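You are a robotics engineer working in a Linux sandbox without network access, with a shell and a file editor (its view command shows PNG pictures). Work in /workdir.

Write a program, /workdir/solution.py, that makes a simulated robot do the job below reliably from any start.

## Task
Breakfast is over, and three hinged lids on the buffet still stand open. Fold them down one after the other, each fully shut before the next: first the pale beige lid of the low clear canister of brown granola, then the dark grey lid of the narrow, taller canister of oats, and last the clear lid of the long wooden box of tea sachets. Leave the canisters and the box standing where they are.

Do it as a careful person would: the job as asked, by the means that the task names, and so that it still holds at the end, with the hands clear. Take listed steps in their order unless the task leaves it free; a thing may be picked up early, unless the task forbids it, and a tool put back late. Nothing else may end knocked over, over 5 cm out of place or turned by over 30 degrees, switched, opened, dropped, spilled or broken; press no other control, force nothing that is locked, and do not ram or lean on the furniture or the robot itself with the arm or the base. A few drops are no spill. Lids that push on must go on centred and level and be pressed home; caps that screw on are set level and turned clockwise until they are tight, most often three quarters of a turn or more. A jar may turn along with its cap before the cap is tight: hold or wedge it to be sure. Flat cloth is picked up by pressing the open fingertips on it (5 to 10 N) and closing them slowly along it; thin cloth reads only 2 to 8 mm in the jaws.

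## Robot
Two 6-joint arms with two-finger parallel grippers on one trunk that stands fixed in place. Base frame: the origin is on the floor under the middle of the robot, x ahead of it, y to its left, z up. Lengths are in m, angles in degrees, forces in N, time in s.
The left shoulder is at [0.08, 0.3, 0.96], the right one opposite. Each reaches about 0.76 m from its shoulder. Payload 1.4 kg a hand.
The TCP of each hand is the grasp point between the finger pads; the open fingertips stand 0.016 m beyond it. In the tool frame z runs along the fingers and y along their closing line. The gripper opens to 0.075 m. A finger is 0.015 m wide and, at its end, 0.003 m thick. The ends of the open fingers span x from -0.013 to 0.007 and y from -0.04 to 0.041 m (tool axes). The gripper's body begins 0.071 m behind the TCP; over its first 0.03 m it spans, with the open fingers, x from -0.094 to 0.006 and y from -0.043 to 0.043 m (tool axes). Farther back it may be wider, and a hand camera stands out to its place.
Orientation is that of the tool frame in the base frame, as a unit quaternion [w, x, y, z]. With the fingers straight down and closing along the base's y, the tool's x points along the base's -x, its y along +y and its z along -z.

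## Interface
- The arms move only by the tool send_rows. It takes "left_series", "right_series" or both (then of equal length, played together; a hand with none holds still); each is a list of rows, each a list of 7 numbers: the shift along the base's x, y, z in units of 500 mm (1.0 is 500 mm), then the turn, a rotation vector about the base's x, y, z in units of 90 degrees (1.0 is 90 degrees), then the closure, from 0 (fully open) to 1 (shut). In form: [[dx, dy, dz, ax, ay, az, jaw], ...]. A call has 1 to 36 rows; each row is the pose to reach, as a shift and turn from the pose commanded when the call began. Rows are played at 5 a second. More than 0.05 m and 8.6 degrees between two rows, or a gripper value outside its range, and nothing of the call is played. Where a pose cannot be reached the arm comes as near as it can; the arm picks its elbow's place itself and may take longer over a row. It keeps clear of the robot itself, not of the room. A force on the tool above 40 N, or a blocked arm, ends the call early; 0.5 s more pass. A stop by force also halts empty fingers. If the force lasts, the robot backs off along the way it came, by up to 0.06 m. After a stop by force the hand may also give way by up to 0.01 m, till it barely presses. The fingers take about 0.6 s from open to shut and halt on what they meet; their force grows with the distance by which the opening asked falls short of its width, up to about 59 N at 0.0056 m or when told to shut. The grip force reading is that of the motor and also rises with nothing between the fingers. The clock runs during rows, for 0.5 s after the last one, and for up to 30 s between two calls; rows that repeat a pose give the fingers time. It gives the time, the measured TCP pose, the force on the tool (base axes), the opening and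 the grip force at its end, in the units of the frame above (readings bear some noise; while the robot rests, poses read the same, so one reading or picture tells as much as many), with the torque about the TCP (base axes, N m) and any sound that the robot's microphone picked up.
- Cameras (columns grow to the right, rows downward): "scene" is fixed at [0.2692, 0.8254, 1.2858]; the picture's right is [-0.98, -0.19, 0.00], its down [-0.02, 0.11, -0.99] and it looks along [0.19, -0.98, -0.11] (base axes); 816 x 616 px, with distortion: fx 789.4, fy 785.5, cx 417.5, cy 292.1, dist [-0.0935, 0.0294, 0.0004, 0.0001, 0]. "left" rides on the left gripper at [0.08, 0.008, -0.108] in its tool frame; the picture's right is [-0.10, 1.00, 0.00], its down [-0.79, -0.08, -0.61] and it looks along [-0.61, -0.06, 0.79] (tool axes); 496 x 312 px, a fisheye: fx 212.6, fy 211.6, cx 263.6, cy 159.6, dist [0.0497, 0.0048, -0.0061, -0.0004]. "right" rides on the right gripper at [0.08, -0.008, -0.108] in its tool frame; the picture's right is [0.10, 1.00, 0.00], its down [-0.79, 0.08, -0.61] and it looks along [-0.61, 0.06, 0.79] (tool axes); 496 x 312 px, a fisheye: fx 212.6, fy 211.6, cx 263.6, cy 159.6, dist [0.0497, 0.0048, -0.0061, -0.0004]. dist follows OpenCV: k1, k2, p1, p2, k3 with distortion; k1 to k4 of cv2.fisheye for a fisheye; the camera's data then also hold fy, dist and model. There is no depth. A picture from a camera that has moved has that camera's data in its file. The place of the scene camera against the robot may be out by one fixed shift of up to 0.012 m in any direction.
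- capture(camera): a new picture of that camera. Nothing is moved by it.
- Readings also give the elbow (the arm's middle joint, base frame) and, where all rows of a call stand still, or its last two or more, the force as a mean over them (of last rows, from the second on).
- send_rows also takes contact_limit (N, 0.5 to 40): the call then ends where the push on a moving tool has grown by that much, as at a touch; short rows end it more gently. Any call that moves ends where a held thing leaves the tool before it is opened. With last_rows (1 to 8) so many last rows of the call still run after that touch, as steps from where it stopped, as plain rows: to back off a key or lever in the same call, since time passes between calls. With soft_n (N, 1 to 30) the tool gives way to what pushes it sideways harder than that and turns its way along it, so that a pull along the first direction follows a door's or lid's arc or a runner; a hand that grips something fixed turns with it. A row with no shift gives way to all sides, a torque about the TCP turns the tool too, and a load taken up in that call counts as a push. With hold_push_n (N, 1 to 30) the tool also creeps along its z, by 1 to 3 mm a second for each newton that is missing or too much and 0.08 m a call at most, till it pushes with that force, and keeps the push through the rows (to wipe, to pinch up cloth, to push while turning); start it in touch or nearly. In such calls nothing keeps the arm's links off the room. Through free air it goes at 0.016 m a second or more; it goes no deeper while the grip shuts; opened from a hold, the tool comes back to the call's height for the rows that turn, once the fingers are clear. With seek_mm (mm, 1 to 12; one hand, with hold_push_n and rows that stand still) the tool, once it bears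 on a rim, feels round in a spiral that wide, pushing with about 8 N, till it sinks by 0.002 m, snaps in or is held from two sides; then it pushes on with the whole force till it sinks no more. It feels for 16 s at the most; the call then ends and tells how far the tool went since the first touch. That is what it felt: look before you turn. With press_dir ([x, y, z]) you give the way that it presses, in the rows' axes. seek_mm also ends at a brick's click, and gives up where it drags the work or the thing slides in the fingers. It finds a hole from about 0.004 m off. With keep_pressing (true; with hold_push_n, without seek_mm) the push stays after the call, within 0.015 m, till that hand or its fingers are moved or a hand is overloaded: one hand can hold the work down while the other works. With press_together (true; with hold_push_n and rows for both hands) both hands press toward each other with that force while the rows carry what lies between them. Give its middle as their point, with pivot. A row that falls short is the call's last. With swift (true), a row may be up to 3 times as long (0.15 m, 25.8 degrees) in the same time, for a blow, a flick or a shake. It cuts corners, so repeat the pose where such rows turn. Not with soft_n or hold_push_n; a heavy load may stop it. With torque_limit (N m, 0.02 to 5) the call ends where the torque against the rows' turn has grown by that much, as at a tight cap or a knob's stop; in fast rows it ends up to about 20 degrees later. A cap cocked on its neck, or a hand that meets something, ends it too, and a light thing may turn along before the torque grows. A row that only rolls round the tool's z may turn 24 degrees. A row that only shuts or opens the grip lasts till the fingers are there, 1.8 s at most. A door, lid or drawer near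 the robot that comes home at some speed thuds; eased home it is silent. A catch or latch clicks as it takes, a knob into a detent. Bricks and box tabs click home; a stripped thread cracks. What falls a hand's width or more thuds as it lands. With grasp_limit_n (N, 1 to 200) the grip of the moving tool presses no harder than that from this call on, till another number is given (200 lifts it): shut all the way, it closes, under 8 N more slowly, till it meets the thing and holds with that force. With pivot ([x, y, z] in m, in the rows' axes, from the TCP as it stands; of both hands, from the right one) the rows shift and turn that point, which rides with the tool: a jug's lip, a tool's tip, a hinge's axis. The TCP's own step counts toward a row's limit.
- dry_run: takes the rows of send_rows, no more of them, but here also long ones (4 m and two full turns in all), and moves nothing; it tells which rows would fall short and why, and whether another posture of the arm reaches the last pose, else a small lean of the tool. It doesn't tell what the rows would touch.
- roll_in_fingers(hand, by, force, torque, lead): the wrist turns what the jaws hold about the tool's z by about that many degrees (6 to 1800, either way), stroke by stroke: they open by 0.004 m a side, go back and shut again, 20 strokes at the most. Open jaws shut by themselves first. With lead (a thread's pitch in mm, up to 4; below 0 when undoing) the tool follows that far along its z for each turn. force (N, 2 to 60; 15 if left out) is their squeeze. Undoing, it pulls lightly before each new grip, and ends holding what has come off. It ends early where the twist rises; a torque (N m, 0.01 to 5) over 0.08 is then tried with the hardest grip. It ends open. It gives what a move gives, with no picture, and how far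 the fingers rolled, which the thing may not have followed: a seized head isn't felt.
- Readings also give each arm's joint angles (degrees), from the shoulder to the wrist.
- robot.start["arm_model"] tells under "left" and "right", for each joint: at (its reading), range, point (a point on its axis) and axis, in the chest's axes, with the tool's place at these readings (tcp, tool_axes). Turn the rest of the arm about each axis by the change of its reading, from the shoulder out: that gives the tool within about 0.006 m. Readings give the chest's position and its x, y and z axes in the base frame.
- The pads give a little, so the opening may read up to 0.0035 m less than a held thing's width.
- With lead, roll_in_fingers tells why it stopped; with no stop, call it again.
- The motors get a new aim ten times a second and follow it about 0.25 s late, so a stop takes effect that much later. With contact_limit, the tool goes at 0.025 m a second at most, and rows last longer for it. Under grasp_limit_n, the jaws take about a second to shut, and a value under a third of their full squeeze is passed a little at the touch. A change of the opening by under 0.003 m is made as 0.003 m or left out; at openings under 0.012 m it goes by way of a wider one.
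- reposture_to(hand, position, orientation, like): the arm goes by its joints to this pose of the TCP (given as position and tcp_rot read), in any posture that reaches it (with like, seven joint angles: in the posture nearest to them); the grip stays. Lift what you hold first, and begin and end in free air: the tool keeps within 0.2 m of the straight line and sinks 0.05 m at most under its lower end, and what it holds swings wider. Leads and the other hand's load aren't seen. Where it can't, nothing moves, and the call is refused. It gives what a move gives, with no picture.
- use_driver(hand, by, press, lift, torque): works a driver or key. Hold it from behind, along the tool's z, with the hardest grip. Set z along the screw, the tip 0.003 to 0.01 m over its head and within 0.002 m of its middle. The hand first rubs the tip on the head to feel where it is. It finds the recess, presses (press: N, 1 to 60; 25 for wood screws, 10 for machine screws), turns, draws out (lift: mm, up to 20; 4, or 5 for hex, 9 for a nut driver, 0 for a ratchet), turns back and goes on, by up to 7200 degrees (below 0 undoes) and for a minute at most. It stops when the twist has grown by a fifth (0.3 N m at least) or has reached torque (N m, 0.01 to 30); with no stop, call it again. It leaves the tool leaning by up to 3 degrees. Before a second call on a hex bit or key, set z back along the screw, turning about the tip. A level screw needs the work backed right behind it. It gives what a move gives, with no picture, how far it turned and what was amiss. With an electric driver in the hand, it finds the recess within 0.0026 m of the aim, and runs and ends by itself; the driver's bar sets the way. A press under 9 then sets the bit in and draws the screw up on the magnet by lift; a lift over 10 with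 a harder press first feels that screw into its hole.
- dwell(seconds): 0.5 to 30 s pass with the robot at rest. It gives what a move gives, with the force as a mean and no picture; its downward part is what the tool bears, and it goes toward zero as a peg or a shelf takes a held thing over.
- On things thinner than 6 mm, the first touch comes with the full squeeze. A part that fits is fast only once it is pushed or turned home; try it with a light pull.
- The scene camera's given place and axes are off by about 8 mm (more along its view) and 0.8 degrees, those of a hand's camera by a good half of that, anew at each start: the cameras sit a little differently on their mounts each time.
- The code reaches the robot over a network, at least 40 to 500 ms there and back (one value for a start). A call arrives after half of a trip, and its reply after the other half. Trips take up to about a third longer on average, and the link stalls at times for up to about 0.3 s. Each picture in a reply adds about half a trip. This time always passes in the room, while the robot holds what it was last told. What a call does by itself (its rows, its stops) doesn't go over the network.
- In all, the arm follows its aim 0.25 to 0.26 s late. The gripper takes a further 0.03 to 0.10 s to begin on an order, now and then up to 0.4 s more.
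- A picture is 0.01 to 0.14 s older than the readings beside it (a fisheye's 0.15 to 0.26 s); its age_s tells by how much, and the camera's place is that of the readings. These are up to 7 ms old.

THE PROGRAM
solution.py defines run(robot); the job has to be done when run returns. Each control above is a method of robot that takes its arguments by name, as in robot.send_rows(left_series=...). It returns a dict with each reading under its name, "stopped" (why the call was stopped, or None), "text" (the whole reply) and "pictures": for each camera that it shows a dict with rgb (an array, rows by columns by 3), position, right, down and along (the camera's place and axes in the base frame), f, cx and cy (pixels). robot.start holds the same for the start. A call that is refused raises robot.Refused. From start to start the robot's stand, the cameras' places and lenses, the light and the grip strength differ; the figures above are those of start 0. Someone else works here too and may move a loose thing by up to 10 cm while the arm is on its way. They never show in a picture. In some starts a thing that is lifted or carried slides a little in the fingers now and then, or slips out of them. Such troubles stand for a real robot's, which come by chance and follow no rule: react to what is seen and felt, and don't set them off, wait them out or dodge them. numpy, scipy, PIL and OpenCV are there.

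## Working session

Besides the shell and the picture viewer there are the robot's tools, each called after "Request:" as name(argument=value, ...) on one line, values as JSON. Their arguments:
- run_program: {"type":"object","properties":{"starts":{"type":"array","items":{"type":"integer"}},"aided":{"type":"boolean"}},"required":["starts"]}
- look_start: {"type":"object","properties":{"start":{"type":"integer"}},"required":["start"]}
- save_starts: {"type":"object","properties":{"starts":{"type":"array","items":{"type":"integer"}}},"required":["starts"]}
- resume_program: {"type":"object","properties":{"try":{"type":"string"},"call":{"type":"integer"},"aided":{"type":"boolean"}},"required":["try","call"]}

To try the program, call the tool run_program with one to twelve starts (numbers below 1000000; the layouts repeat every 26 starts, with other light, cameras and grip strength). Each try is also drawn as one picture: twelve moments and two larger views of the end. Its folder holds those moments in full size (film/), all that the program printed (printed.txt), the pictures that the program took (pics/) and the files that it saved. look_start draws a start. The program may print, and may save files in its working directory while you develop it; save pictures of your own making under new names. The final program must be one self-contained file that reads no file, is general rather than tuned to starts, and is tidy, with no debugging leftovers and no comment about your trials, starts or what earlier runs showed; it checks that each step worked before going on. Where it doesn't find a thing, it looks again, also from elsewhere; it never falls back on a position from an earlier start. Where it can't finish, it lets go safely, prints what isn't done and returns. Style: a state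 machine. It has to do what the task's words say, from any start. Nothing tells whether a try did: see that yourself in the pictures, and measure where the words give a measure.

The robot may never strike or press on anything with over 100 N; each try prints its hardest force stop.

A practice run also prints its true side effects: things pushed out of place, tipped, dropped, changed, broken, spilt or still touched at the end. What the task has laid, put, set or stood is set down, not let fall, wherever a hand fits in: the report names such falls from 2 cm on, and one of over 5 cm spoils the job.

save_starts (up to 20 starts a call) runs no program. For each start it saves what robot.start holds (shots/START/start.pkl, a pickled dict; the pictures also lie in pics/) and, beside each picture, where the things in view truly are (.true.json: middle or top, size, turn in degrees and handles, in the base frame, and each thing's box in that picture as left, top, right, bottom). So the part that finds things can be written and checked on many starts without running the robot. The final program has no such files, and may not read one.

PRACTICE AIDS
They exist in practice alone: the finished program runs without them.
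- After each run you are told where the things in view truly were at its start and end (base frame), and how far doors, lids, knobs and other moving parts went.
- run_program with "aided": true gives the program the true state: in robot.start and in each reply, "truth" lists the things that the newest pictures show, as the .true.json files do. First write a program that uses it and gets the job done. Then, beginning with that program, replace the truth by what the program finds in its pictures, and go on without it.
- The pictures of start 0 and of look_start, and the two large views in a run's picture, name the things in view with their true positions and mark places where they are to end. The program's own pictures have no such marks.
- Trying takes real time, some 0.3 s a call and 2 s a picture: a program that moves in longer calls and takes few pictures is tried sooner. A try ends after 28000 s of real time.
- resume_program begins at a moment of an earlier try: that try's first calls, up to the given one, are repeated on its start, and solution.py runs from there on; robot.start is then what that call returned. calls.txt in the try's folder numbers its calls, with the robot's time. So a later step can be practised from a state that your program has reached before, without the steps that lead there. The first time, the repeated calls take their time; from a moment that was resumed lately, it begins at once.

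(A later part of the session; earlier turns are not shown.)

Request:
run_program(starts=[2600,2601,2602,5203,5204,5205,7806,7807,7808,10409,10415,10421], aided=false)

```text
start 2600: the program ran to its end; ended at 157 s after 64 calls; force stops 0; side effects: none; picture: runs/030_start2600/film.png
truly, at the start (base frame, m): granola canister lid middle [0.545, 0.18, 1.051], turned to 95.0 degrees (shut 0.0, open 150.0); oats canister lid middle [0.575, 0.04, 1.165], turned to 70.0 degrees (shut 0.0, open 150.0); tea box lid middle [0.692, 0.175, 1.022], turned to 65.0 degrees (shut 0.0, open 100.0); granola canister middle [0.46, 0.18, 0.938], turned -90.0 degrees; cheese slice middle [0.397, -0.493, 0.915], turned -38.0 degrees; cheese slice middle [0.399, -0.491, 0.924], turned 40.0 degrees; cheese slice middle [0.41, -0.496, 0.912], turned -64.0 degrees; cheese slice middle [0.411, -0.5, 0.921], turned 14.0 degrees; cheese slice middle [0.399, -0.511, 0.927], turned 66.0 degrees; cheese slice middle [0.401, -0.513, 0.918], turned -12.0 degrees; cheese slice middle [0.403, -0.513, 0.909], turned -90.0 degrees; cheese platter middle [0.458, -0.496, 0.908], turned -90.0 degrees; serving board middle [0.553, -0.259, 0.92], turned -90.0 degrees; cream cheese tub middle [0.518, -0.436, 0.943], turned -75.0 degrees; pineapple slice middle [0.509, 0.456, 0.913], turned -93.0 degrees; pineapple slice middle [0.514, 0.446, 0.932], turned 95.0 degrees
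truly, at the end (base frame, m): granola canister lid middle [0.458, 0.18, 0.981], turned to -0.0 degrees (shut 0.0, open 150.0); oats canister lid middle [0.528, 0.04, 1.107], turned to -0.0 degrees (shut 0.0, open 150.0); tea box lid middle [0.664, 0.175, 0.98], turned to -0.0 degrees (shut 0.0, open 100.0); napkin wad middle [0.434, -0.094, 0.983], turned -90.0 degrees; napkin wad middle [0.434, -0.077, 0.98], turned -90.0 degrees; napkin wad middle [0.434, -0.059, 0.977], turned -90.0 degrees; napkin wad middle [0.434, -0.042, 0.974], turned -90.0 degrees; napkin holder middle [0.434, -0.068, 0.97], turned -90.0 degrees; granola canister middle [0.46, 0.18, 0.938], turned -90.0 degrees; cream cheese tub lid middle [0.518, -0.436, 0.981], turned -75.0 degrees; oats canister middle [0.53, 0.04, 1.001], turned -90.0 degrees; serving board middle [0.553, -0.259, 0.92], turned -90.0 degrees; cheese slice middle [0.399, -0.491, 0.924], turned 40.0 degrees; cheese slice middle [0.397, -0.493, 0.915], turned -38.0 degrees; cheese slice middle [0.411, -0.5, 0.921], turned 14.0 degrees; cheese slice middle [0.399, -0.511, 0.927], turned 66.0 degrees
truly, parts that move: granola canister lid turns from 0 (shut) to 150 (open) degrees: 95 at the start, -0 to 95 on the way, -0 at the end; oats canister lid turns from 0 (shut) to 150 (open) degrees: 70 at the start, -0 to 70 on the way, -0 at the end; tea box lid turns from 0 (shut) to 100 (open) degrees: 65 at the start, -0 to 65 on the way, -0 at the end
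The lid of the granola canister is shut.
The lid of the oats canister is shut.
The lid of the tea box is shut.

start 2601: the program ran to its end; ended at 157 s after 66 calls; force stops 0; side effects: none; picture: runs/030_start2601/film.png
truly, at the start (base frame, m): granola canister lid middle [0.595, 0.08, 1.051], turned to 95.0 degrees (shut 0.0, open 150.0); oats canister lid middle [0.625, -0.06, 1.165], turned to 70.0 degrees (shut 0.0, open 150.0); tea box lid middle [0.742, 0.075, 1.022], turned to 65.0 degrees (shut 0.0, open 100.0); napkin wad middle [0.484, -0.194, 0.983], turned -90.0 degrees; napkin holder middle [0.484, -0.168, 0.97], turned -90.0 degrees; napkin wad middle [0.484, -0.177, 0.98], turned -90.0 degrees; napkin wad middle [0.484, -0.159, 0.977], turned -90.0 degrees; napkin wad middle [0.484, -0.142, 0.974], turned -90.0 degrees; pineapple slice middle [0.559, 0.356, 0.913], turned -93.0 degrees; pineapple slice middle [0.564, 0.346, 0.932], turned 95.0 degrees; pineapple slice middle [0.553, 0.446, 0.951], turned -89.0 degrees; pineapple slice middle [0.555, 0.457, 0.913], turned -88.0 degrees; granola canister middle [0.51, 0.08, 0.938], turned -90.0 degrees; serving board middle [0.603, -0.359, 0.92], turned -90.0 degrees; pineapple slice middle [0.56, 0.458, 0.932], turned -85.0 degrees; pineapple slice middle [0.613, 0.345, 0.913], turned -92.0 degrees
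truly, at the end (base frame, m): granola canister lid middle [0.508, 0.08, 0.981], turned to -0.0 degrees (shut 0.0, open 150.0); oats canister lid middle [0.578, -0.06, 1.107], turned to -0.0 degrees (shut 0.0, open 150.0); tea box lid middle [0.714, 0.075, 0.98], turned to -0.0 degrees (shut 0.0, open 100.0); napkin wad middle [0.484, -0.194, 0.983], turned -90.0 degrees; napkin wad middle [0.484, -0.177, 0.98], turned -90.0 degrees; napkin wad middle [0.484, -0.159, 0.977], turned -90.0 degrees; napkin wad middle [0.484, -0.142, 0.974], turned -90.0 degrees; napkin holder middle [0.484, -0.168, 0.97], turned -90.0 degrees; granola canister middle [0.51, 0.08, 0.938], turned -90.0 degrees; oats canister middle [0.58, -0.06, 1.001], turned -90.0 degrees; pineapple slice middle [0.564, 0.346, 0.932], turned 95.0 degrees; sugar sachet middle [0.629, -0.149, 0.972], turned -89.0 degrees; pineapple slice middle [0.559, 0.356, 0.913], turned -93.0 degrees; sugar sachet middle [0.629, -0.149, 0.967], turned -90.0 degrees; pineapple slice middle [0.553, 0.446, 0.951], turned -89.0 degrees; pineapple slice middle [0.611, 0.343, 0.951], turned -90.0 degrees
truly, parts that move: granola canister lid turns from 0 (shut) to 150 (open) degrees: 95 at the start, -0 to 95 on the way, -0 at the end; oats canister lid turns from 0 (shut) to 150 (open) degrees: 70 at the start, -0 to 70 on the way, -0 at the end; tea box lid turns from 0 (shut) to 100 (open) degrees: 65 at the start, -0 to 65 on the way, -0 at the end
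The lid of the granola canister is shut.
The lid of the oats canister is shut.
The lid of the tea box is shut.

start 2602: the program ran to its end; ended at 150 s after 64 calls; force stops 0; side effects: none; picture: runs/030_start2602/film.png
truly, at the start (base frame, m): granola canister lid middle [0.545, 0.13, 1.051], turned to 95.0 degrees (shut 0.0, open 150.0); oats canister lid middle [0.575, -0.01, 1.165], turned to 70.0 degrees (shut 0.0, open 150.0); tea box lid middle [0.692, 0.125, 1.022], turned to 65.0 degrees (shut 0.0, open 100.0); napkin wad middle [0.434, -0.144, 0.983], turned -90.0 degrees; napkin holder middle [0.434, -0.118, 0.97], turned -90.0 degrees; granola canister middle [0.46, 0.13, 0.938], turned -90.0 degrees; pineapple slice middle [0.509, 0.406, 0.913], turned -93.0 degrees; napkin wad middle [0.434, -0.127, 0.98], turned -90.0 degrees; pineapple slice middle [0.514, 0.396, 0.932], turned 95.0 degrees; napkin wad middle [0.434, -0.109, 0.977], turned -90.0 degrees; serving board middle [0.553, -0.309, 0.92], turned -90.0 degrees; napkin wad middle [0.434, -0.092, 0.974], turned -90.0 degrees; cheese slice middle [0.399, -0.541, 0.924], turned 40.0 degrees; cheese slice middle [0.397, -0.543, 0.915], turned -38.0 degrees; cheese slice middle [0.41, -0.546, 0.912], turned -64.0 degrees; cheese slice middle [0.411, -0.55, 0.921], turned 14.0 degrees
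truly, at the end (base frame, m): granola canister lid middle [0.458, 0.13, 0.981], turned to -0.0 degrees (shut 0.0, open 150.0); oats canister lid middle [0.528, -0.01, 1.107], turned to -0.0 degrees (shut 0.0, open 150.0); tea box lid middle [0.664, 0.125, 0.98], turned to -0.0 degrees (shut 0.0, open 100.0); napkin wad middle [0.434, -0.144, 0.983], turned -90.0 degrees; napkin wad middle [0.434, -0.127, 0.98], turned -90.0 degrees; napkin wad middle [0.434, -0.109, 0.977], turned -90.0 degrees; napkin wad middle [0.434, -0.092, 0.974], turned -90.0 degrees; napkin holder middle [0.434, -0.118, 0.97], turned -90.0 degrees; granola canister middle [0.46, 0.13, 0.938], turned -90.0 degrees; oats canister middle [0.53, -0.01, 1.001], turned -90.0 degrees; serving board middle [0.553, -0.309, 0.92], turned -90.0 degrees; sugar sachet middle [0.579, -0.099, 0.972], turned -89.0 degrees; pineapple slice middle [0.514, 0.396, 0.932], turned 95.0 degrees; sugar sachet middle [0.579, -0.099, 0.967], turned -90.0 degrees; sugar sachet middle [0.579, -0.099, 0.962], turned -89.0 degrees; sugar sachet middle [0.579, -0.099, 0.957], turned -89.0 degrees
truly, parts that move: granola canister lid turns from 0 (shut) to 150 (open) degrees: 95 at the start, -0 to 95 on the way, -0 at the end; oats canister lid turns from 0 (shut) to 150 (open) degrees: 70 at the start, -0 to 70 on the way, -0 at the end; tea box lid turns from 0 (shut) to 100 (open) degrees: 65 at the start, -0 to 65 on the way, -0 at the end
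The lid of the granola canister is shut.
The lid of the oats canister is shut.
The lid of the tea box is shut.

start 5203: the program ran to its end; ended at 169 s after 68 calls; force stops 0; side effects: none; picture: runs/030_start5203/film.png
truly, at the start (base frame, m): granola canister lid middle [0.545, 0.18, 1.051], turned to 95.0 degrees (shut 0.0, open 150.0); oats canister lid middle [0.575, 0.04, 1.165], turned to 70.0 degrees (shut 0.0, open 150.0); tea box lid middle [0.692, 0.175, 1.022], turned to 65.0 degrees (shut 0.0, open 100.0); granola canister middle [0.46, 0.18, 0.938], turned -90.0 degrees; cheese slice middle [0.397, -0.493, 0.915], turned -38.0 degrees; cheese slice middle [0.399, -0.491, 0.924], turned 40.0 degrees; cheese slice middle [0.41, -0.496, 0.912], turned -64.0 degrees; cheese slice middle [0.411, -0.5, 0.921], turned 14.0 degrees; cheese slice middle [0.399, -0.511, 0.927], turned 66.0 degrees; cheese slice middle [0.401, -0.513, 0.918], turned -12.0 degrees; cheese slice middle [0.403, -0.513, 0.909], turned -90.0 degrees; cheese platter middle [0.458, -0.496, 0.908], turned -90.0 degrees; serving board middle [0.553, -0.259, 0.92], turned -90.0 degrees; cream cheese tub middle [0.518, -0.436, 0.943], turned -75.0 degrees; pineapple slice middle [0.509, 0.456, 0.913], turned -93.0 degrees; pineapple slice middle [0.514, 0.446, 0.932], turned 95.0 degrees
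truly, at the end (base frame, m): granola canister lid middle [0.458, 0.18, 0.981], turned to -0.0 degrees (shut 0.0, open 150.0); oats canister lid middle [0.528, 0.04, 1.107], turned to -0.0 degrees (shut 0.0, open 150.0); tea box lid middle [0.664, 0.175, 0.98], turned to -0.0 degrees (shut 0.0, open 100.0); napkin wad middle [0.434, -0.094, 0.983], turned -90.0 degrees; napkin wad middle [0.434, -0.077, 0.98], turned -90.0 degrees; napkin wad middle [0.434, -0.059, 0.977], turned -90.0 degrees; napkin wad middle [0.434, -0.042, 0.974], turned -90.0 degrees; napkin holder middle [0.434, -0.068, 0.97], turned -90.0 degrees; granola canister middle [0.46, 0.18, 0.938], turned -90.0 degrees; oats canister middle [0.53, 0.04, 1.001], turned -90.0 degrees; cream cheese tub lid middle [0.518, -0.436, 0.981], turned -75.0 degrees; serving board middle [0.553, -0.259, 0.92], turned -90.0 degrees; cheese slice middle [0.399, -0.491, 0.924], turned 40.0 degrees; cheese slice middle [0.397, -0.493, 0.915], turned -38.0 degrees; cheese slice middle [0.411, -0.5, 0.921], turned 14.0 degrees; cheese slice middle [0.399, -0.511, 0.927], turned 66.0 degrees
truly, parts that move: granola canister lid turns from 0 (shut) to 150 (open) degrees: 95 at the start, -0 to 95 on the way, -0 at the end; oats canister lid turns from 0 (shut) to 150 (open) degrees: 70 at the start, -0 to 70 on the way, -0 at the end; tea box lid turns from 0 (shut) to 100 (open) degrees: 65 at the start, -0 to 65 on the way, -0 at the end
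The lid of the granola canister is shut.
The lid of the oats canister is shut.
The lid of the tea box is shut.

start 5204: the program ran to its end; ended at 162 s after 66 calls; force stops 0; side effects: none; picture: runs/030_start5204/film.png
truly, at the start (base frame, m): granola canister lid middle [0.595, 0.08, 1.051], turned to 95.0 degrees (shut 0.0, open 150.0); oats canister lid middle [0.625, -0.06, 1.165], turned to 70.0 degrees (shut 0.0, open 150.0); tea box lid middle [0.742, 0.075, 1.022], turned to 65.0 degrees (shut 0.0, open 100.0); napkin wad middle [0.484, -0.194, 0.983], turned -90.0 degrees; napkin holder middle [0.484, -0.168, 0.97], turned -90.0 degrees; napkin wad middle [0.484, -0.177, 0.98], turned -90.0 degrees; napkin wad middle [0.484, -0.159, 0.977], turned -90.0 degrees; napkin wad middle [0.484, -0.142, 0.974], turned -90.0 degrees; pineapple slice middle [0.559, 0.356, 0.913], turned -93.0 degrees; pineapple slice middle [0.564, 0.346, 0.932], turned 95.0 degrees; pineapple slice middle [0.553, 0.446, 0.951], turned -89.0 degrees; pineapple slice middle [0.555, 0.457, 0.913], turned -88.0 degrees; granola canister middle [0.51, 0.08, 0.938], turned -90.0 degrees; pineapple slice middle [0.56, 0.458, 0.932], turned -85.0 degrees; serving board middle [0.603, -0.359, 0.92], turned -90.0 degrees; pineapple slice middle [0.613, 0.345, 0.913], turned -92.0 degrees
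truly, at the end (base frame, m): granola canister lid middle [0.508, 0.08, 0.981], turned to -0.0 degrees (shut 0.0, open 150.0); oats canister lid middle [0.578, -0.06, 1.107], turned to -0.0 degrees (shut 0.0, open 150.0); tea box lid middle [0.714, 0.075, 0.98], turned to -0.0 degrees (shut 0.0, open 100.0); napkin wad middle [0.484, -0.194, 0.983], turned -90.0 degrees; napkin wad middle [0.484, -0.177, 0.98], turned -90.0 degrees; napkin wad middle [0.484, -0.159, 0.977], turned -90.0 degrees; napkin wad middle [0.484, -0.142, 0.974], turned -90.0 degrees; napkin holder middle [0.484, -0.168, 0.97], turned -90.0 degrees; granola canister middle [0.51, 0.08, 0.938], turned -90.0 degrees; oats canister middle [0.58, -0.06, 1.001], turned -90.0 degrees; pineapple slice middle [0.564, 0.346, 0.932], turned 95.0 degrees; sugar sachet middle [0.629, -0.149, 0.972], turned -89.0 degrees; sugar sachet middle [0.629, -0.149, 0.967], turned -90.0 degrees; sugar sachet middle [0.629, -0.149, 0.962], turned -89.0 degrees; pineapple slice middle [0.559, 0.356, 0.913], turned -93.0 degrees
truly, parts that move: granola canister lid turns from 0 (shut) to 150 (open) degrees: 95 at the start, -0 to 95 on the way, -0 at the end; oats canister lid turns from 0 (shut) to 150 (open) degrees: 70 at the start, -0 to 70 on the way, -0 at the end; tea box lid turns from 0 (shut) to 100 (open) degrees: 65 at the start, -0 to 65 on the way, -0 at the end
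The lid of the granola canister is shut.
The lid of the oats canister is shut.
The lid of the tea box is shut.

start 5205: the program ran to its end; ended at 148 s after 61 calls; force stops 0; side effects: none; picture: runs/030_start5205/film.png
truly, at the start (base frame, m): granola canister lid middle [0.545, 0.13, 1.051], turned to 95.0 degrees (shut 0.0, open 150.0); oats canister lid middle [0.575, -0.01, 1.165], turned to 70.0 degrees (shut 0.0, open 150.0); tea box lid middle [0.692, 0.125, 1.022], turned to 65.0 degrees (shut 0.0, open 100.0); napkin wad middle [0.434, -0.144, 0.983], turned -90.0 degrees; napkin holder middle [0.434, -0.118, 0.97], turned -90.0 degrees; granola canister middle [0.46, 0.13, 0.938], turned -90.0 degrees; napkin wad middle [0.434, -0.127, 0.98], turned -90.0 degrees; pineapple slice middle [0.509, 0.406, 0.913], turned -93.0 degrees; pineapple slice middle [0.514, 0.396, 0.932], turned 95.0 degrees; napkin wad middle [0.434, -0.109, 0.977], turned -90.0 degrees; serving board middle [0.553, -0.309, 0.92], turned -90.0 degrees; napkin wad middle [0.434, -0.092, 0.974], turned -90.0 degrees; cheese slice middle [0.399, -0.541, 0.924], turned 40.0 degrees; cheese slice middle [0.397, -0.543, 0.915], turned -38.0 degrees; cheese slice middle [0.41, -0.546, 0.912], turned -64.0 degrees; cheese slice middle [0.411, -0.55, 0.921], turned 14.0 degrees
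truly, at the end (base frame, m): granola canister lid middle [0.458, 0.13, 0.981], turned to -0.0 degrees (shut 0.0, open 150.0); oats canister lid middle [0.528, -0.01, 1.107], turned to -0.0 degrees (shut 0.0, open 150.0); tea box lid middle [0.664, 0.125, 0.98], turned to -0.0 degrees (shut 0.0, open 100.0); napkin wad middle [0.434, -0.144, 0.983], turned -90.0 degrees; napkin wad middle [0.434, -0.127, 0.98], turned -90.0 degrees; napkin wad middle [0.434, -0.109, 0.977], turned -90.0 degrees; napkin wad middle [0.434, -0.092, 0.974], turned -90.0 degrees; napkin holder middle [0.434, -0.118, 0.97], turned -90.0 degrees; granola canister middle [0.46, 0.13, 0.938], turned -90.0 degrees; serving board middle [0.553, -0.309, 0.92], turned -90.0 degrees; oats canister middle [0.53, -0.01, 1.001], turned -90.0 degrees; sugar sachet middle [0.579, -0.099, 0.972], turned -89.0 degrees; pineapple slice middle [0.514, 0.396, 0.932], turned 95.0 degrees; sugar sachet middle [0.579, -0.099, 0.967], turned -90.0 degrees; sugar sachet middle [0.579, -0.099, 0.962], turned -89.0 degrees; cream cheese tub lid middle [0.518, -0.486, 0.981], turned -75.0 degrees
truly, parts that move: granola canister lid turns from 0 (shut) to 150 (open) degrees: 95 at the start, -0 to 95 on the way, -0 at the end; oats canister lid turns from 0 (shut) to 150 (open) degrees: 70 at the start, -0 to 70 on the way, -0 at the end; tea box lid turns from 0 (shut) to 100 (open) degrees: 65 at the start, -0 to 65 on the way, -0 at the end
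The lid of the granola canister is shut.
The lid of the oats canister is shut.
The lid of the tea box is shut.

start 7806: the program ran to its end; ended at 180 s after 73 calls; force stops 1, the hardest at 40 N; side effects: none; picture: runs/030_start7806/film.png
truly, at the start (base frame, m): granola canister lid middle [0.545, 0.18, 1.051], turned to 95.0 degrees (shut 0.0, open 150.0); oats canister lid middle [0.575, 0.04, 1.165], turned to 70.0 degrees (shut 0.0, open 150.0); tea box lid middle [0.692, 0.175, 1.022], turned to 65.0 degrees (shut 0.0, open 100.0); granola canister middle [0.46, 0.18, 0.938], turned -90.0 degrees; cheese slice middle [0.397, -0.493, 0.915], turned -38.0 degrees; cheese slice middle [0.399, -0.491, 0.924], turned 40.0 degrees; cheese slice middle [0.41, -0.496, 0.912], turned -64.0 degrees; cheese slice middle [0.411, -0.5, 0.921], turned 14.0 degrees; cheese slice middle [0.399, -0.511, 0.927], turned 66.0 degrees; cheese slice middle [0.401, -0.513, 0.918], turned -12.0 degrees; cheese slice middle [0.403, -0.513, 0.909], turned -90.0 degrees; cheese platter middle [0.458, -0.496, 0.908], turned -90.0 degrees; serving board middle [0.553, -0.259, 0.92], turned -90.0 degrees; pineapple slice middle [0.509, 0.456, 0.913], turned -93.0 degrees; pineapple slice middle [0.514, 0.446, 0.932], turned 95.0 degrees; cream cheese tub middle [0.518, -0.436, 0.943], turned -75.0 degrees
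truly, at the end (base frame, m): granola canister lid middle [0.458, 0.18, 0.981], turned to -0.0 degrees (shut 0.0, open 150.0); oats canister lid middle [0.527, 0.04, 1.107], turned to -0.0 degrees (shut 0.0, open 150.0); tea box lid middle [0.664, 0.175, 0.98], turned to -0.0 degrees (shut 0.0, open 100.0); napkin wad middle [0.434, -0.094, 0.983], turned -90.0 degrees; napkin wad middle [0.434, -0.077, 0.98], turned -90.0 degrees; napkin wad middle [0.434, -0.059, 0.977], turned -90.0 degrees; granola canister middle [0.46, 0.18, 0.938], turned -90.0 degrees; napkin wad middle [0.434, -0.042, 0.974], turned -90.0 degrees; napkin holder middle [0.434, -0.068, 0.97], turned -90.0 degrees; oats canister middle [0.53, 0.04, 1.001], turned -90.0 degrees; cream cheese tub lid middle [0.518, -0.436, 0.981], turned -75.0 degrees; serving board middle [0.553, -0.259, 0.92], turned -90.0 degrees; cheese slice middle [0.399, -0.491, 0.924], turned 40.0 degrees; pineapple slice middle [0.514, 0.446, 0.932], turned 95.0 degrees; cheese slice middle [0.397, -0.493, 0.915], turned -38.0 degrees; cheese slice middle [0.399, -0.511, 0.927], turned 66.0 degrees
truly, parts that move: granola canister lid turns from 0 (shut) to 150 (open) degrees: 95 at the start, -0 to 95 on the way, -0 at the end; oats canister lid turns from 0 (shut) to 150 (open) degrees: 70 at the start, -0 to 70 on the way, -0 at the end; tea box lid turns from 0 (shut) to 100 (open) degrees: 65 at the start, -0 to 65 on the way, -0 at the end
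The lid of the granola canister is shut.
The lid of the oats canister is shut.
The lid of the tea box is shut.

start 7807: the program ran to its end; ended at 167 s after 64 calls; force stops 0; side effects: none; picture: runs/030_start7807/film.png
truly, at the start (base frame, m): granola canister lid middle [0.595, 0.08, 1.051], turned to 95.0 degrees (shut 0.0, open 150.0); oats canister lid middle [0.625, -0.06, 1.165], turned to 70.0 degrees (shut 0.0, open 150.0); tea box lid middle [0.742, 0.075, 1.022], turned to 65.0 degrees (shut 0.0, open 100.0); napkin wad middle [0.484, -0.194, 0.983], turned -90.0 degrees; napkin holder middle [0.484, -0.168, 0.97], turned -90.0 degrees; napkin wad middle [0.484, -0.177, 0.98], turned -90.0 degrees; napkin wad middle [0.484, -0.159, 0.977], turned -90.0 degrees; napkin wad middle [0.484, -0.142, 0.974], turned -90.0 degrees; pineapple slice middle [0.559, 0.356, 0.913], turned -93.0 degrees; pineapple slice middle [0.564, 0.346, 0.932], turned 95.0 degrees; pineapple slice middle [0.553, 0.446, 0.951], turned -89.0 degrees; pineapple slice middle [0.555, 0.457, 0.913], turned -88.0 degrees; granola canister middle [0.51, 0.08, 0.938], turned -90.0 degrees; serving board middle [0.603, -0.359, 0.92], turned -90.0 degrees; pineapple slice middle [0.56, 0.458, 0.932], turned -85.0 degrees; pineapple slice middle [0.613, 0.345, 0.913], turned -92.0 degrees
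truly, at the end (base frame, m): granola canister lid middle [0.508, 0.08, 0.981], turned to -0.0 degrees (shut 0.0, open 150.0); oats canister lid middle [0.577, -0.06, 1.107], turned to -0.0 degrees (shut 0.0, open 150.0); tea box lid middle [0.714, 0.075, 0.98], turned to -0.0 degrees (shut 0.0, open 100.0); napkin wad middle [0.484, -0.194, 0.983], turned -90.0 degrees; napkin wad middle [0.484, -0.177, 0.98], turned -90.0 degrees; napkin wad middle [0.484, -0.159, 0.977], turned -90.0 degrees; napkin wad middle [0.484, -0.142, 0.974], turned -90.0 degrees; napkin holder middle [0.484, -0.168, 0.97], turned -90.0 degrees; granola canister middle [0.51, 0.08, 0.938], turned -90.0 degrees; oats canister middle [0.58, -0.06, 1.001], turned -90.0 degrees; pineapple slice middle [0.564, 0.346, 0.932], turned 95.0 degrees; pineapple slice middle [0.559, 0.356, 0.913], turned -93.0 degrees; sugar sachet middle [0.629, -0.149, 0.972], turned -89.0 degrees; sugar sachet middle [0.629, -0.149, 0.967], turned -90.0 degrees; pineapple slice middle [0.553, 0.446, 0.951], turned -89.0 degrees; pineapple slice middle [0.611, 0.343, 0.951], turned -90.0 degrees
truly, parts that move: granola canister lid turns from 0 (shut) to 150 (open) degrees: 95 at the start, -0 to 95 on the way, -0 at the end; oats canister lid turns from 0 (shut) to 150 (open) degrees: 70 at the start, -0 to 70 on the way, -0 at the end; tea box lid turns from 0 (shut) to 100 (open) degrees: 65 at the start, -0 to 65 on the way, -0 at the end
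The lid of the granola canister is shut.
The lid of the oats canister is shut.
The lid of the tea box is shut.

start 7808: the program ran to its end; ended at 153 s after 67 calls; force stops 0; side effects: none; picture: runs/030_start7808/film.png
truly, at the start (base frame, m): granola canister lid middle [0.545, 0.13, 1.051], turned to 95.0 degrees (shut 0.0, open 150.0); oats canister lid middle [0.575, -0.01, 1.165], turned to 70.0 degrees (shut 0.0, open 150.0); tea box lid middle [0.692, 0.125, 1.022], turned to 65.0 degrees (shut 0.0, open 100.0); napkin wad middle [0.434, -0.144, 0.983], turned -90.0 degrees; napkin holder middle [0.434, -0.118, 0.97], turned -90.0 degrees; pineapple slice middle [0.509, 0.406, 0.913], turned -93.0 degrees; granola canister middle [0.46, 0.13, 0.938], turned -90.0 degrees; pineapple slice middle [0.514, 0.396, 0.932], turned 95.0 degrees; napkin wad middle [0.434, -0.127, 0.98], turned -90.0 degrees; napkin wad middle [0.434, -0.109, 0.977], turned -90.0 degrees; serving board middle [0.553, -0.309, 0.92], turned -90.0 degrees; napkin wad middle [0.434, -0.092, 0.974], turned -90.0 degrees; cheese slice middle [0.399, -0.541, 0.924], turned 40.0 degrees; cheese slice middle [0.397, -0.543, 0.915], turned -38.0 degrees; cheese slice middle [0.41, -0.546, 0.912], turned -64.0 degrees; cheese slice middle [0.411, -0.55, 0.921], turned 14.0 degrees
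truly, at the end (base frame, m): granola canister lid middle [0.458, 0.13, 0.981], turned to -0.0 degrees (shut 0.0, open 150.0); oats canister lid middle [0.528, -0.01, 1.107], turned to -0.0 degrees (shut 0.0, open 150.0); tea box lid middle [0.664, 0.125, 0.98], turned to -0.0 degrees (shut 0.0, open 100.0); napkin wad middle [0.434, -0.144, 0.983], turned -90.0 degrees; napkin wad middle [0.434, -0.127, 0.98], turned -90.0 degrees; napkin wad middle [0.434, -0.109, 0.977], turned -90.0 degrees; napkin wad middle [0.434, -0.092, 0.974], turned -90.0 degrees; napkin holder middle [0.434, -0.118, 0.97], turned -90.0 degrees; granola canister middle [0.46, 0.13, 0.938], turned -90.0 degrees; oats canister middle [0.53, -0.01, 1.001], turned -90.0 degrees; serving board middle [0.553, -0.309, 0.92], turned -90.0 degrees; sugar sachet middle [0.579, -0.099, 0.972], turned -89.0 degrees; sugar sachet middle [0.579, -0.099, 0.967], turned -90.0 degrees; pineapple slice middle [0.514, 0.396, 0.932], turned 95.0 degrees; sugar sachet middle [0.579, -0.099, 0.962], turned -89.0 degrees; sugar sachet middle [0.579, -0.099, 0.957], turned -89.0 degrees
truly, parts that move: granola canister lid turns from 0 (shut) to 150 (open) degrees: 95 at the start, -0 to 95 on the way, -0 at the end; oats canister lid turns from 0 (shut) to 150 (open) degrees: 70 at the start, -0 to 70 on the way, -0 at the end; tea box lid turns from 0 (shut) to 100 (open) degrees: 65 at the start, -0 to 65 on the way, -0 at the end
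The lid of the granola canister is shut.
The lid of the oats canister is shut.
The lid of the tea box is shut.

start 10409: the program ran to its end; ended at 154 s after 67 calls; force stops 0; side effects: none; picture: runs/030_start10409/film.png
truly, at the start (base frame, m): granola canister lid middle [0.545, 0.18, 1.051], turned to 95.0 degrees (shut 0.0, open 150.0); oats canister lid middle [0.575, 0.04, 1.165], turned to 70.0 degrees (shut 0.0, open 150.0); tea box lid middle [0.692, 0.175, 1.022], turned to 65.0 degrees (shut 0.0, open 100.0); granola canister middle [0.46, 0.18, 0.938], turned -90.0 degrees; cheese slice middle [0.397, -0.493, 0.915], turned -38.0 degrees; cheese slice middle [0.399, -0.491, 0.924], turned 40.0 degrees; cheese slice middle [0.41, -0.496, 0.912], turned -64.0 degrees; cheese slice middle [0.411, -0.5, 0.921], turned 14.0 degrees; cheese slice middle [0.399, -0.511, 0.927], turned 66.0 degrees; cheese slice middle [0.401, -0.513, 0.918], turned -12.0 degrees; cheese slice middle [0.403, -0.513, 0.909], turned -90.0 degrees; cheese platter middle [0.458, -0.496, 0.908], turned -90.0 degrees; serving board middle [0.553, -0.259, 0.92], turned -90.0 degrees; cream cheese tub middle [0.518, -0.436, 0.943], turned -75.0 degrees; pineapple slice middle [0.509, 0.456, 0.913], turned -93.0 degrees; pineapple slice middle [0.514, 0.446, 0.932], turned 95.0 degrees
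truly, at the end (base frame, m): granola canister lid middle [0.458, 0.18, 0.981], turned to -0.0 degrees (shut 0.0, open 150.0); oats canister lid middle [0.528, 0.04, 1.107], turned to -0.0 degrees (shut 0.0, open 150.0); tea box lid middle [0.664, 0.175, 0.98], turned to -0.0 degrees (shut 0.0, open 100.0); napkin wad middle [0.434, -0.094, 0.983], turned -90.0 degrees; napkin wad middle [0.434, -0.077, 0.98], turned -90.0 degrees; napkin wad middle [0.434, -0.059, 0.977], turned -90.0 degrees; granola canister middle [0.46, 0.18, 0.938], turned -90.0 degrees; napkin wad middle [0.434, -0.042, 0.974], turned -90.0 degrees; napkin holder middle [0.434, -0.068, 0.97], turned -90.0 degrees; oats canister middle [0.53, 0.04, 1.001], turned -90.0 degrees; cream cheese tub lid middle [0.518, -0.436, 0.981], turned -75.0 degrees; serving board middle [0.553, -0.259, 0.92], turned -90.0 degrees; cheese slice middle [0.399, -0.491, 0.924], turned 40.0 degrees; cheese slice middle [0.397, -0.493, 0.915], turned -38.0 degrees; pineapple slice middle [0.514, 0.446, 0.932], turned 95.0 degrees; cheese slice middle [0.399, -0.511, 0.927], turned 66.0 degrees
truly, parts that move: granola canister lid turns from 0 (shut) to 150 (open) degrees: 95 at the start, -0 to 95 on the way, -0 at the end; oats canister lid turns from 0 (shut) to 150 (open) degrees: 70 at the start, -0 to 70 on the way, -0 at the end; tea box lid turns from 0 (shut) to 100 (open) degrees: 65 at the start, -0 to 65 on the way, -0 at the end
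The lid of the granola canister is shut.
The lid of the oats canister is shut.
The lid of the tea box is shut.

start 10415: the program ran to its end; ended at 149 s after 60 calls; force stops 0; side effects: none; picture: runs/030_start10415/film.png
truly, at the start (base frame, m): granola canister lid middle [0.595, 0.08, 1.051], turned to 95.0 degrees (shut 0.0, open 150.0); oats canister lid middle [0.625, -0.06, 1.165], turned to 70.0 degrees (shut 0.0, open 150.0); tea box lid middle [0.742, 0.075, 1.022], turned to 65.0 degrees (shut 0.0, open 100.0); napkin wad middle [0.484, -0.194, 0.983], turned -90.0 degrees; napkin holder middle [0.484, -0.168, 0.97], turned -90.0 degrees; napkin wad middle [0.484, -0.177, 0.98], turned -90.0 degrees; napkin wad middle [0.484, -0.159, 0.977], turned -90.0 degrees; napkin wad middle [0.484, -0.142, 0.974], turned -90.0 degrees; pineapple slice middle [0.559, 0.356, 0.913], turned -93.0 degrees; pineapple slice middle [0.564, 0.346, 0.932], turned 95.0 degrees; pineapple slice middle [0.553, 0.446, 0.951], turned -89.0 degrees; pineapple slice middle [0.555, 0.457, 0.913], turned -88.0 degrees; granola canister middle [0.51, 0.08, 0.938], turned -90.0 degrees; pineapple slice middle [0.56, 0.458, 0.932], turned -85.0 degrees; serving board middle [0.603, -0.359, 0.92], turned -90.0 degrees; pineapple slice middle [0.613, 0.345, 0.913], turned -92.0 degrees
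truly, at the end (base frame, m): granola canister lid middle [0.508, 0.08, 0.981], turned to -0.0 degrees (shut 0.0, open 150.0); oats canister lid middle [0.578, -0.06, 1.107], turned to -0.0 degrees (shut 0.0, open 150.0); tea box lid middle [0.714, 0.075, 0.98], turned to -0.0 degrees (shut 0.0, open 100.0); napkin wad middle [0.484, -0.194, 0.983], turned -90.0 degrees; napkin wad middle [0.484, -0.177, 0.98], turned -90.0 degrees; napkin wad middle [0.484, -0.159, 0.977], turned -90.0 degrees; napkin wad middle [0.484, -0.142, 0.974], turned -90.0 degrees; napkin holder middle [0.484, -0.168, 0.97], turned -90.0 degrees; granola canister middle [0.51, 0.08, 0.938], turned -90.0 degrees; oats canister middle [0.58, -0.06, 1.001], turned -90.0 degrees; pineapple slice middle [0.564, 0.346, 0.932], turned 95.0 degrees; pineapple slice middle [0.559, 0.356, 0.913], turned -93.0 degrees; sugar sachet middle [0.629, -0.149, 0.972], turned -89.0 degrees; pineapple slice middle [0.553, 0.446, 0.951], turned -89.0 degrees; pineapple slice middle [0.611, 0.343, 0.951], turned -90.0 degrees; sugar sachet middle [0.629, -0.149, 0.967], turned -90.0 degrees
truly, parts that move: granola canister lid turns from 0 (shut) to 150 (open) degrees: 95 at the start, 0 to 95 on the way, -0 at the end; oats canister lid turns from 0 (shut) to 150 (open) degrees: 70 at the start, -0 to 70 on the way, -0 at the end; tea box lid turns from 0 (shut) to 100 (open) degrees: 65 at the start, -0 to 65 on the way, -0 at the end
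The lid of the granola canister is shut.
The lid of the oats canister is shut.
The lid of the tea box is shut.

start 10421: the program ran to its end; ended at 154 s after 67 calls; force stops 0; side effects: none; picture: runs/030_start10421/film.png
truly, at the start (base frame, m): granola canister lid middle [0.545, 0.13, 1.051], turned to 95.0 degrees (shut 0.0, open 150.0); oats canister lid middle [0.575, -0.01, 1.165], turned to 70.0 degrees (shut 0.0, open 150.0); tea box lid middle [0.692, 0.125, 1.022], turned to 65.0 degrees (shut 0.0, open 100.0); napkin wad middle [0.434, -0.144, 0.983], turned -90.0 degrees; granola canister middle [0.46, 0.13, 0.938], turned -90.0 degrees; napkin holder middle [0.434, -0.118, 0.97], turned -90.0 degrees; pineapple slice middle [0.509, 0.406, 0.913], turned -93.0 degrees; pineapple slice middle [0.514, 0.396, 0.932], turned 95.0 degrees; napkin wad middle [0.434, -0.127, 0.98], turned -90.0 degrees; napkin wad middle [0.434, -0.109, 0.977], turned -90.0 degrees; serving board middle [0.553, -0.309, 0.92], turned -90.0 degrees; napkin wad middle [0.434, -0.092, 0.974], turned -90.0 degrees; cheese slice middle [0.399, -0.541, 0.924], turned 40.0 degrees; cheese slice middle [0.397, -0.543, 0.915], turned -38.0 degrees; cheese slice middle [0.41, -0.546, 0.912], turned -64.0 degrees; cheese slice middle [0.411, -0.55, 0.921], turned 14.0 degrees
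truly, at the end (base frame, m): granola canister lid middle [0.458, 0.13, 0.981], turned to -0.0 degrees (shut 0.0, open 150.0); oats canister lid middle [0.527, -0.01, 1.107], turned to -0.0 degrees (shut 0.0, open 150.0); tea box lid middle [0.664, 0.125, 0.98], turned to -0.0 degrees (shut 0.0, open 100.0); napkin wad middle [0.434, -0.144, 0.983], turned -90.0 degrees; napkin wad middle [0.434, -0.127, 0.98], turned -90.0 degrees; napkin wad middle [0.434, -0.109, 0.977], turned -90.0 degrees; napkin wad middle [0.434, -0.092, 0.974], turned -90.0 degrees; granola canister middle [0.46, 0.13, 0.938], turned -90.0 degrees; napkin holder middle [0.434, -0.118, 0.97], turned -90.0 degrees; pineapple slice middle [0.514, 0.396, 0.932], turned 95.0 degrees; pineapple slice middle [0.509, 0.406, 0.913], turned -93.0 degrees; pineapple slice middle [0.561, 0.393, 0.951], turned -90.0 degrees; oats canister middle [0.53, -0.01, 1.001], turned -90.0 degrees; sugar sachet middle [0.579, -0.099, 0.972], turned -89.0 degrees; serving board middle [0.553, -0.309, 0.92], turned -90.0 degrees; pineapple slice middle [0.568, 0.394, 0.932], turned 98.0 degrees
truly, parts that move: granola canister lid turns from 0 (shut) to 150 (open) degrees: 95 at the start, -0 to 95 on the way, -0 at the end; oats canister lid turns from 0 (shut) to 150 (open) degrees: 70 at the start, -0 to 70 on the way, -0 at the end; tea box lid turns from 0 (shut) to 100 (open) degrees: 65 at the start, -0 to 65 on the way, -0 at the end
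The lid of the granola canister is shut.
The lid of the oats canister is shut.
The lid of the tea box is shut.
```

```bash
cd /workdir && md5sum solution.py final_v2.py && wc -l solution.py && ls runs | tail -15 && cat runs/030_start7806/calls.txt | cut -c1-220 && cat runs/030_start7806/printed.txt
```

```text
9600fd3ba7b099ba9acc9fbc7409c7c7  solution.py
9600fd3ba7b099ba9acc9fbc7409c7c7  final_v2.py
879 solution.py
028_start41
029_start1010
029_start32
030_start10409
030_start10415
030_start10421
030_start2600
030_start2601
030_start2602
030_start5203
030_start5204
030_start5205
030_start7806
030_start7807
030_start7808
1 3.9 s send_rows
2 7.8 s send_rows
3 9.1 s send_rows
4 9.3 s capture
5 12.9 s send_rows
6 13.1 s capture
7 17.6 s send_rows
8 17.8 s capture
9 22.1 s send_rows
10 30.0 s send_rows
11 31.5 s send_rows
12 33.2 s send_rows
13 33.5 s capture
14 39.1 s send_rows
15 40.4 s send_rows
16 41.8 s send_rows
17 43.1 s send_rows
18 44.4 s send_rows
19 46.1 s send_rows
20 46.4 s capture
21 50.8 s send_rows
22 52.5 s send_rows
23 52.8 s capture
24 57.1 s send_rows
25 57.3 s capture
26 61.5 s send_rows
27 61.7 s capture
28 66.9 s send_rows
29 74.1 s send_rows
30 75.9 s send_rows
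31 76.1 s capture
32 81.3 s send_rows
33 83.2 s send_rows
34 84.8 s send_rows
35 86.3 s send_rows
36 87.8 s send_rows
37 89.3 s send_rows
38 91.6 s send_rows
39 93.5 s send_rows
40 93.7 s capture
41 98.9 s send_rows
42 100.2 s send_rows
43 100.4 s capture
44 105.8 s send_rows
45 106.0 s capture
46 111.0 s send_rows
47 111.2 s capture
48 116.8 s send_rows
49 122.1 s send_rows
50 124.1 s send_rows
51 124.3 s capture
52 130.2 s send_rows
53 135.6 s send_rows
54 137.7 s send_rows
55 140.4 s send_rows
56 142.1 s send_rows
57 143.7 s send_rows
58 145.2 s send_rows
59 146.7 s send_rows
60 148.2 s send_rows
61 149.8 s send_rows
62 151.3 s send_rows
63 152.8 s send_rows
64 154.3 s send_rows
65 155.8 s send_rows
66 157.2 s send_rows
67 158.9 s send_rows
68 160.3 s send_rows
69 162.4 s send_rows
70 162.6 s capture
71 172.6 s send_rows
72 172.8 s capture
73 179.6 s send_rows
The lid of the granola canister is shut.
The lid of the oats canister is shut.
The lid of the tea box is shut.
```

```bash
cd /workdir && ls runs/030_start7806 runs/030_start7806/film runs/030_start7806/pics | head -100; cat probe2.py
```

```text
runs/030_start7806:
calls.txt
film
film.png
pics
printed.txt
solution.py

runs/030_start7806/film:
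00_0s.png
01_13s.png
02_30s.png
03_44s.png
04_57s.png
05_74s.png
06_93s.png
07_106s.png
08_124s.png
09_144s.png
10_160s.png
11_180s.png

runs/030_start7806/pics:
000_left.json
000_left.png
000_right.json
000_right.png
000_scene.json
000_scene.png
005_left.json
005_left.png
008_left.json
008_left.png
010_left.json
010_left.png
017_left.json
017_left.png
026_left.json
026_left.png
030_right.json
030_right.png
033_right.json
033_right.png
035_right.json
035_right.png
041_right.json
041_right.png
053_right.json
053_right.png
057_left.json
057_left.png
060_left.json
060_left.png
062_left.json
062_left.png
068_left.json
068_left.png
091_left.json
091_left.png
094_left.json
094_left.png
import numpy as np
from scipy.spatial.transform import Rotation
def run(robot):
    r = robot.dwell(seconds=0.5)
    w, x, y, z = r['left_tcp_rot']; R = Rotation.from_quat([x, y, z, w]).as_matrix()
    print('tip', (np.array(r['left_position']) + R @ [0.007, 0, 0.016]).round(4), 'tilt %.0f' % np.degrees(np.arccos(-R[2, 2])), r['left_force'])
    c = robot.capture(camera='left')
    print([(t['name'], t.get('pivot'), t.get('now')) for t in c['truth'] if t['name'] == 'tea box lid'])
```

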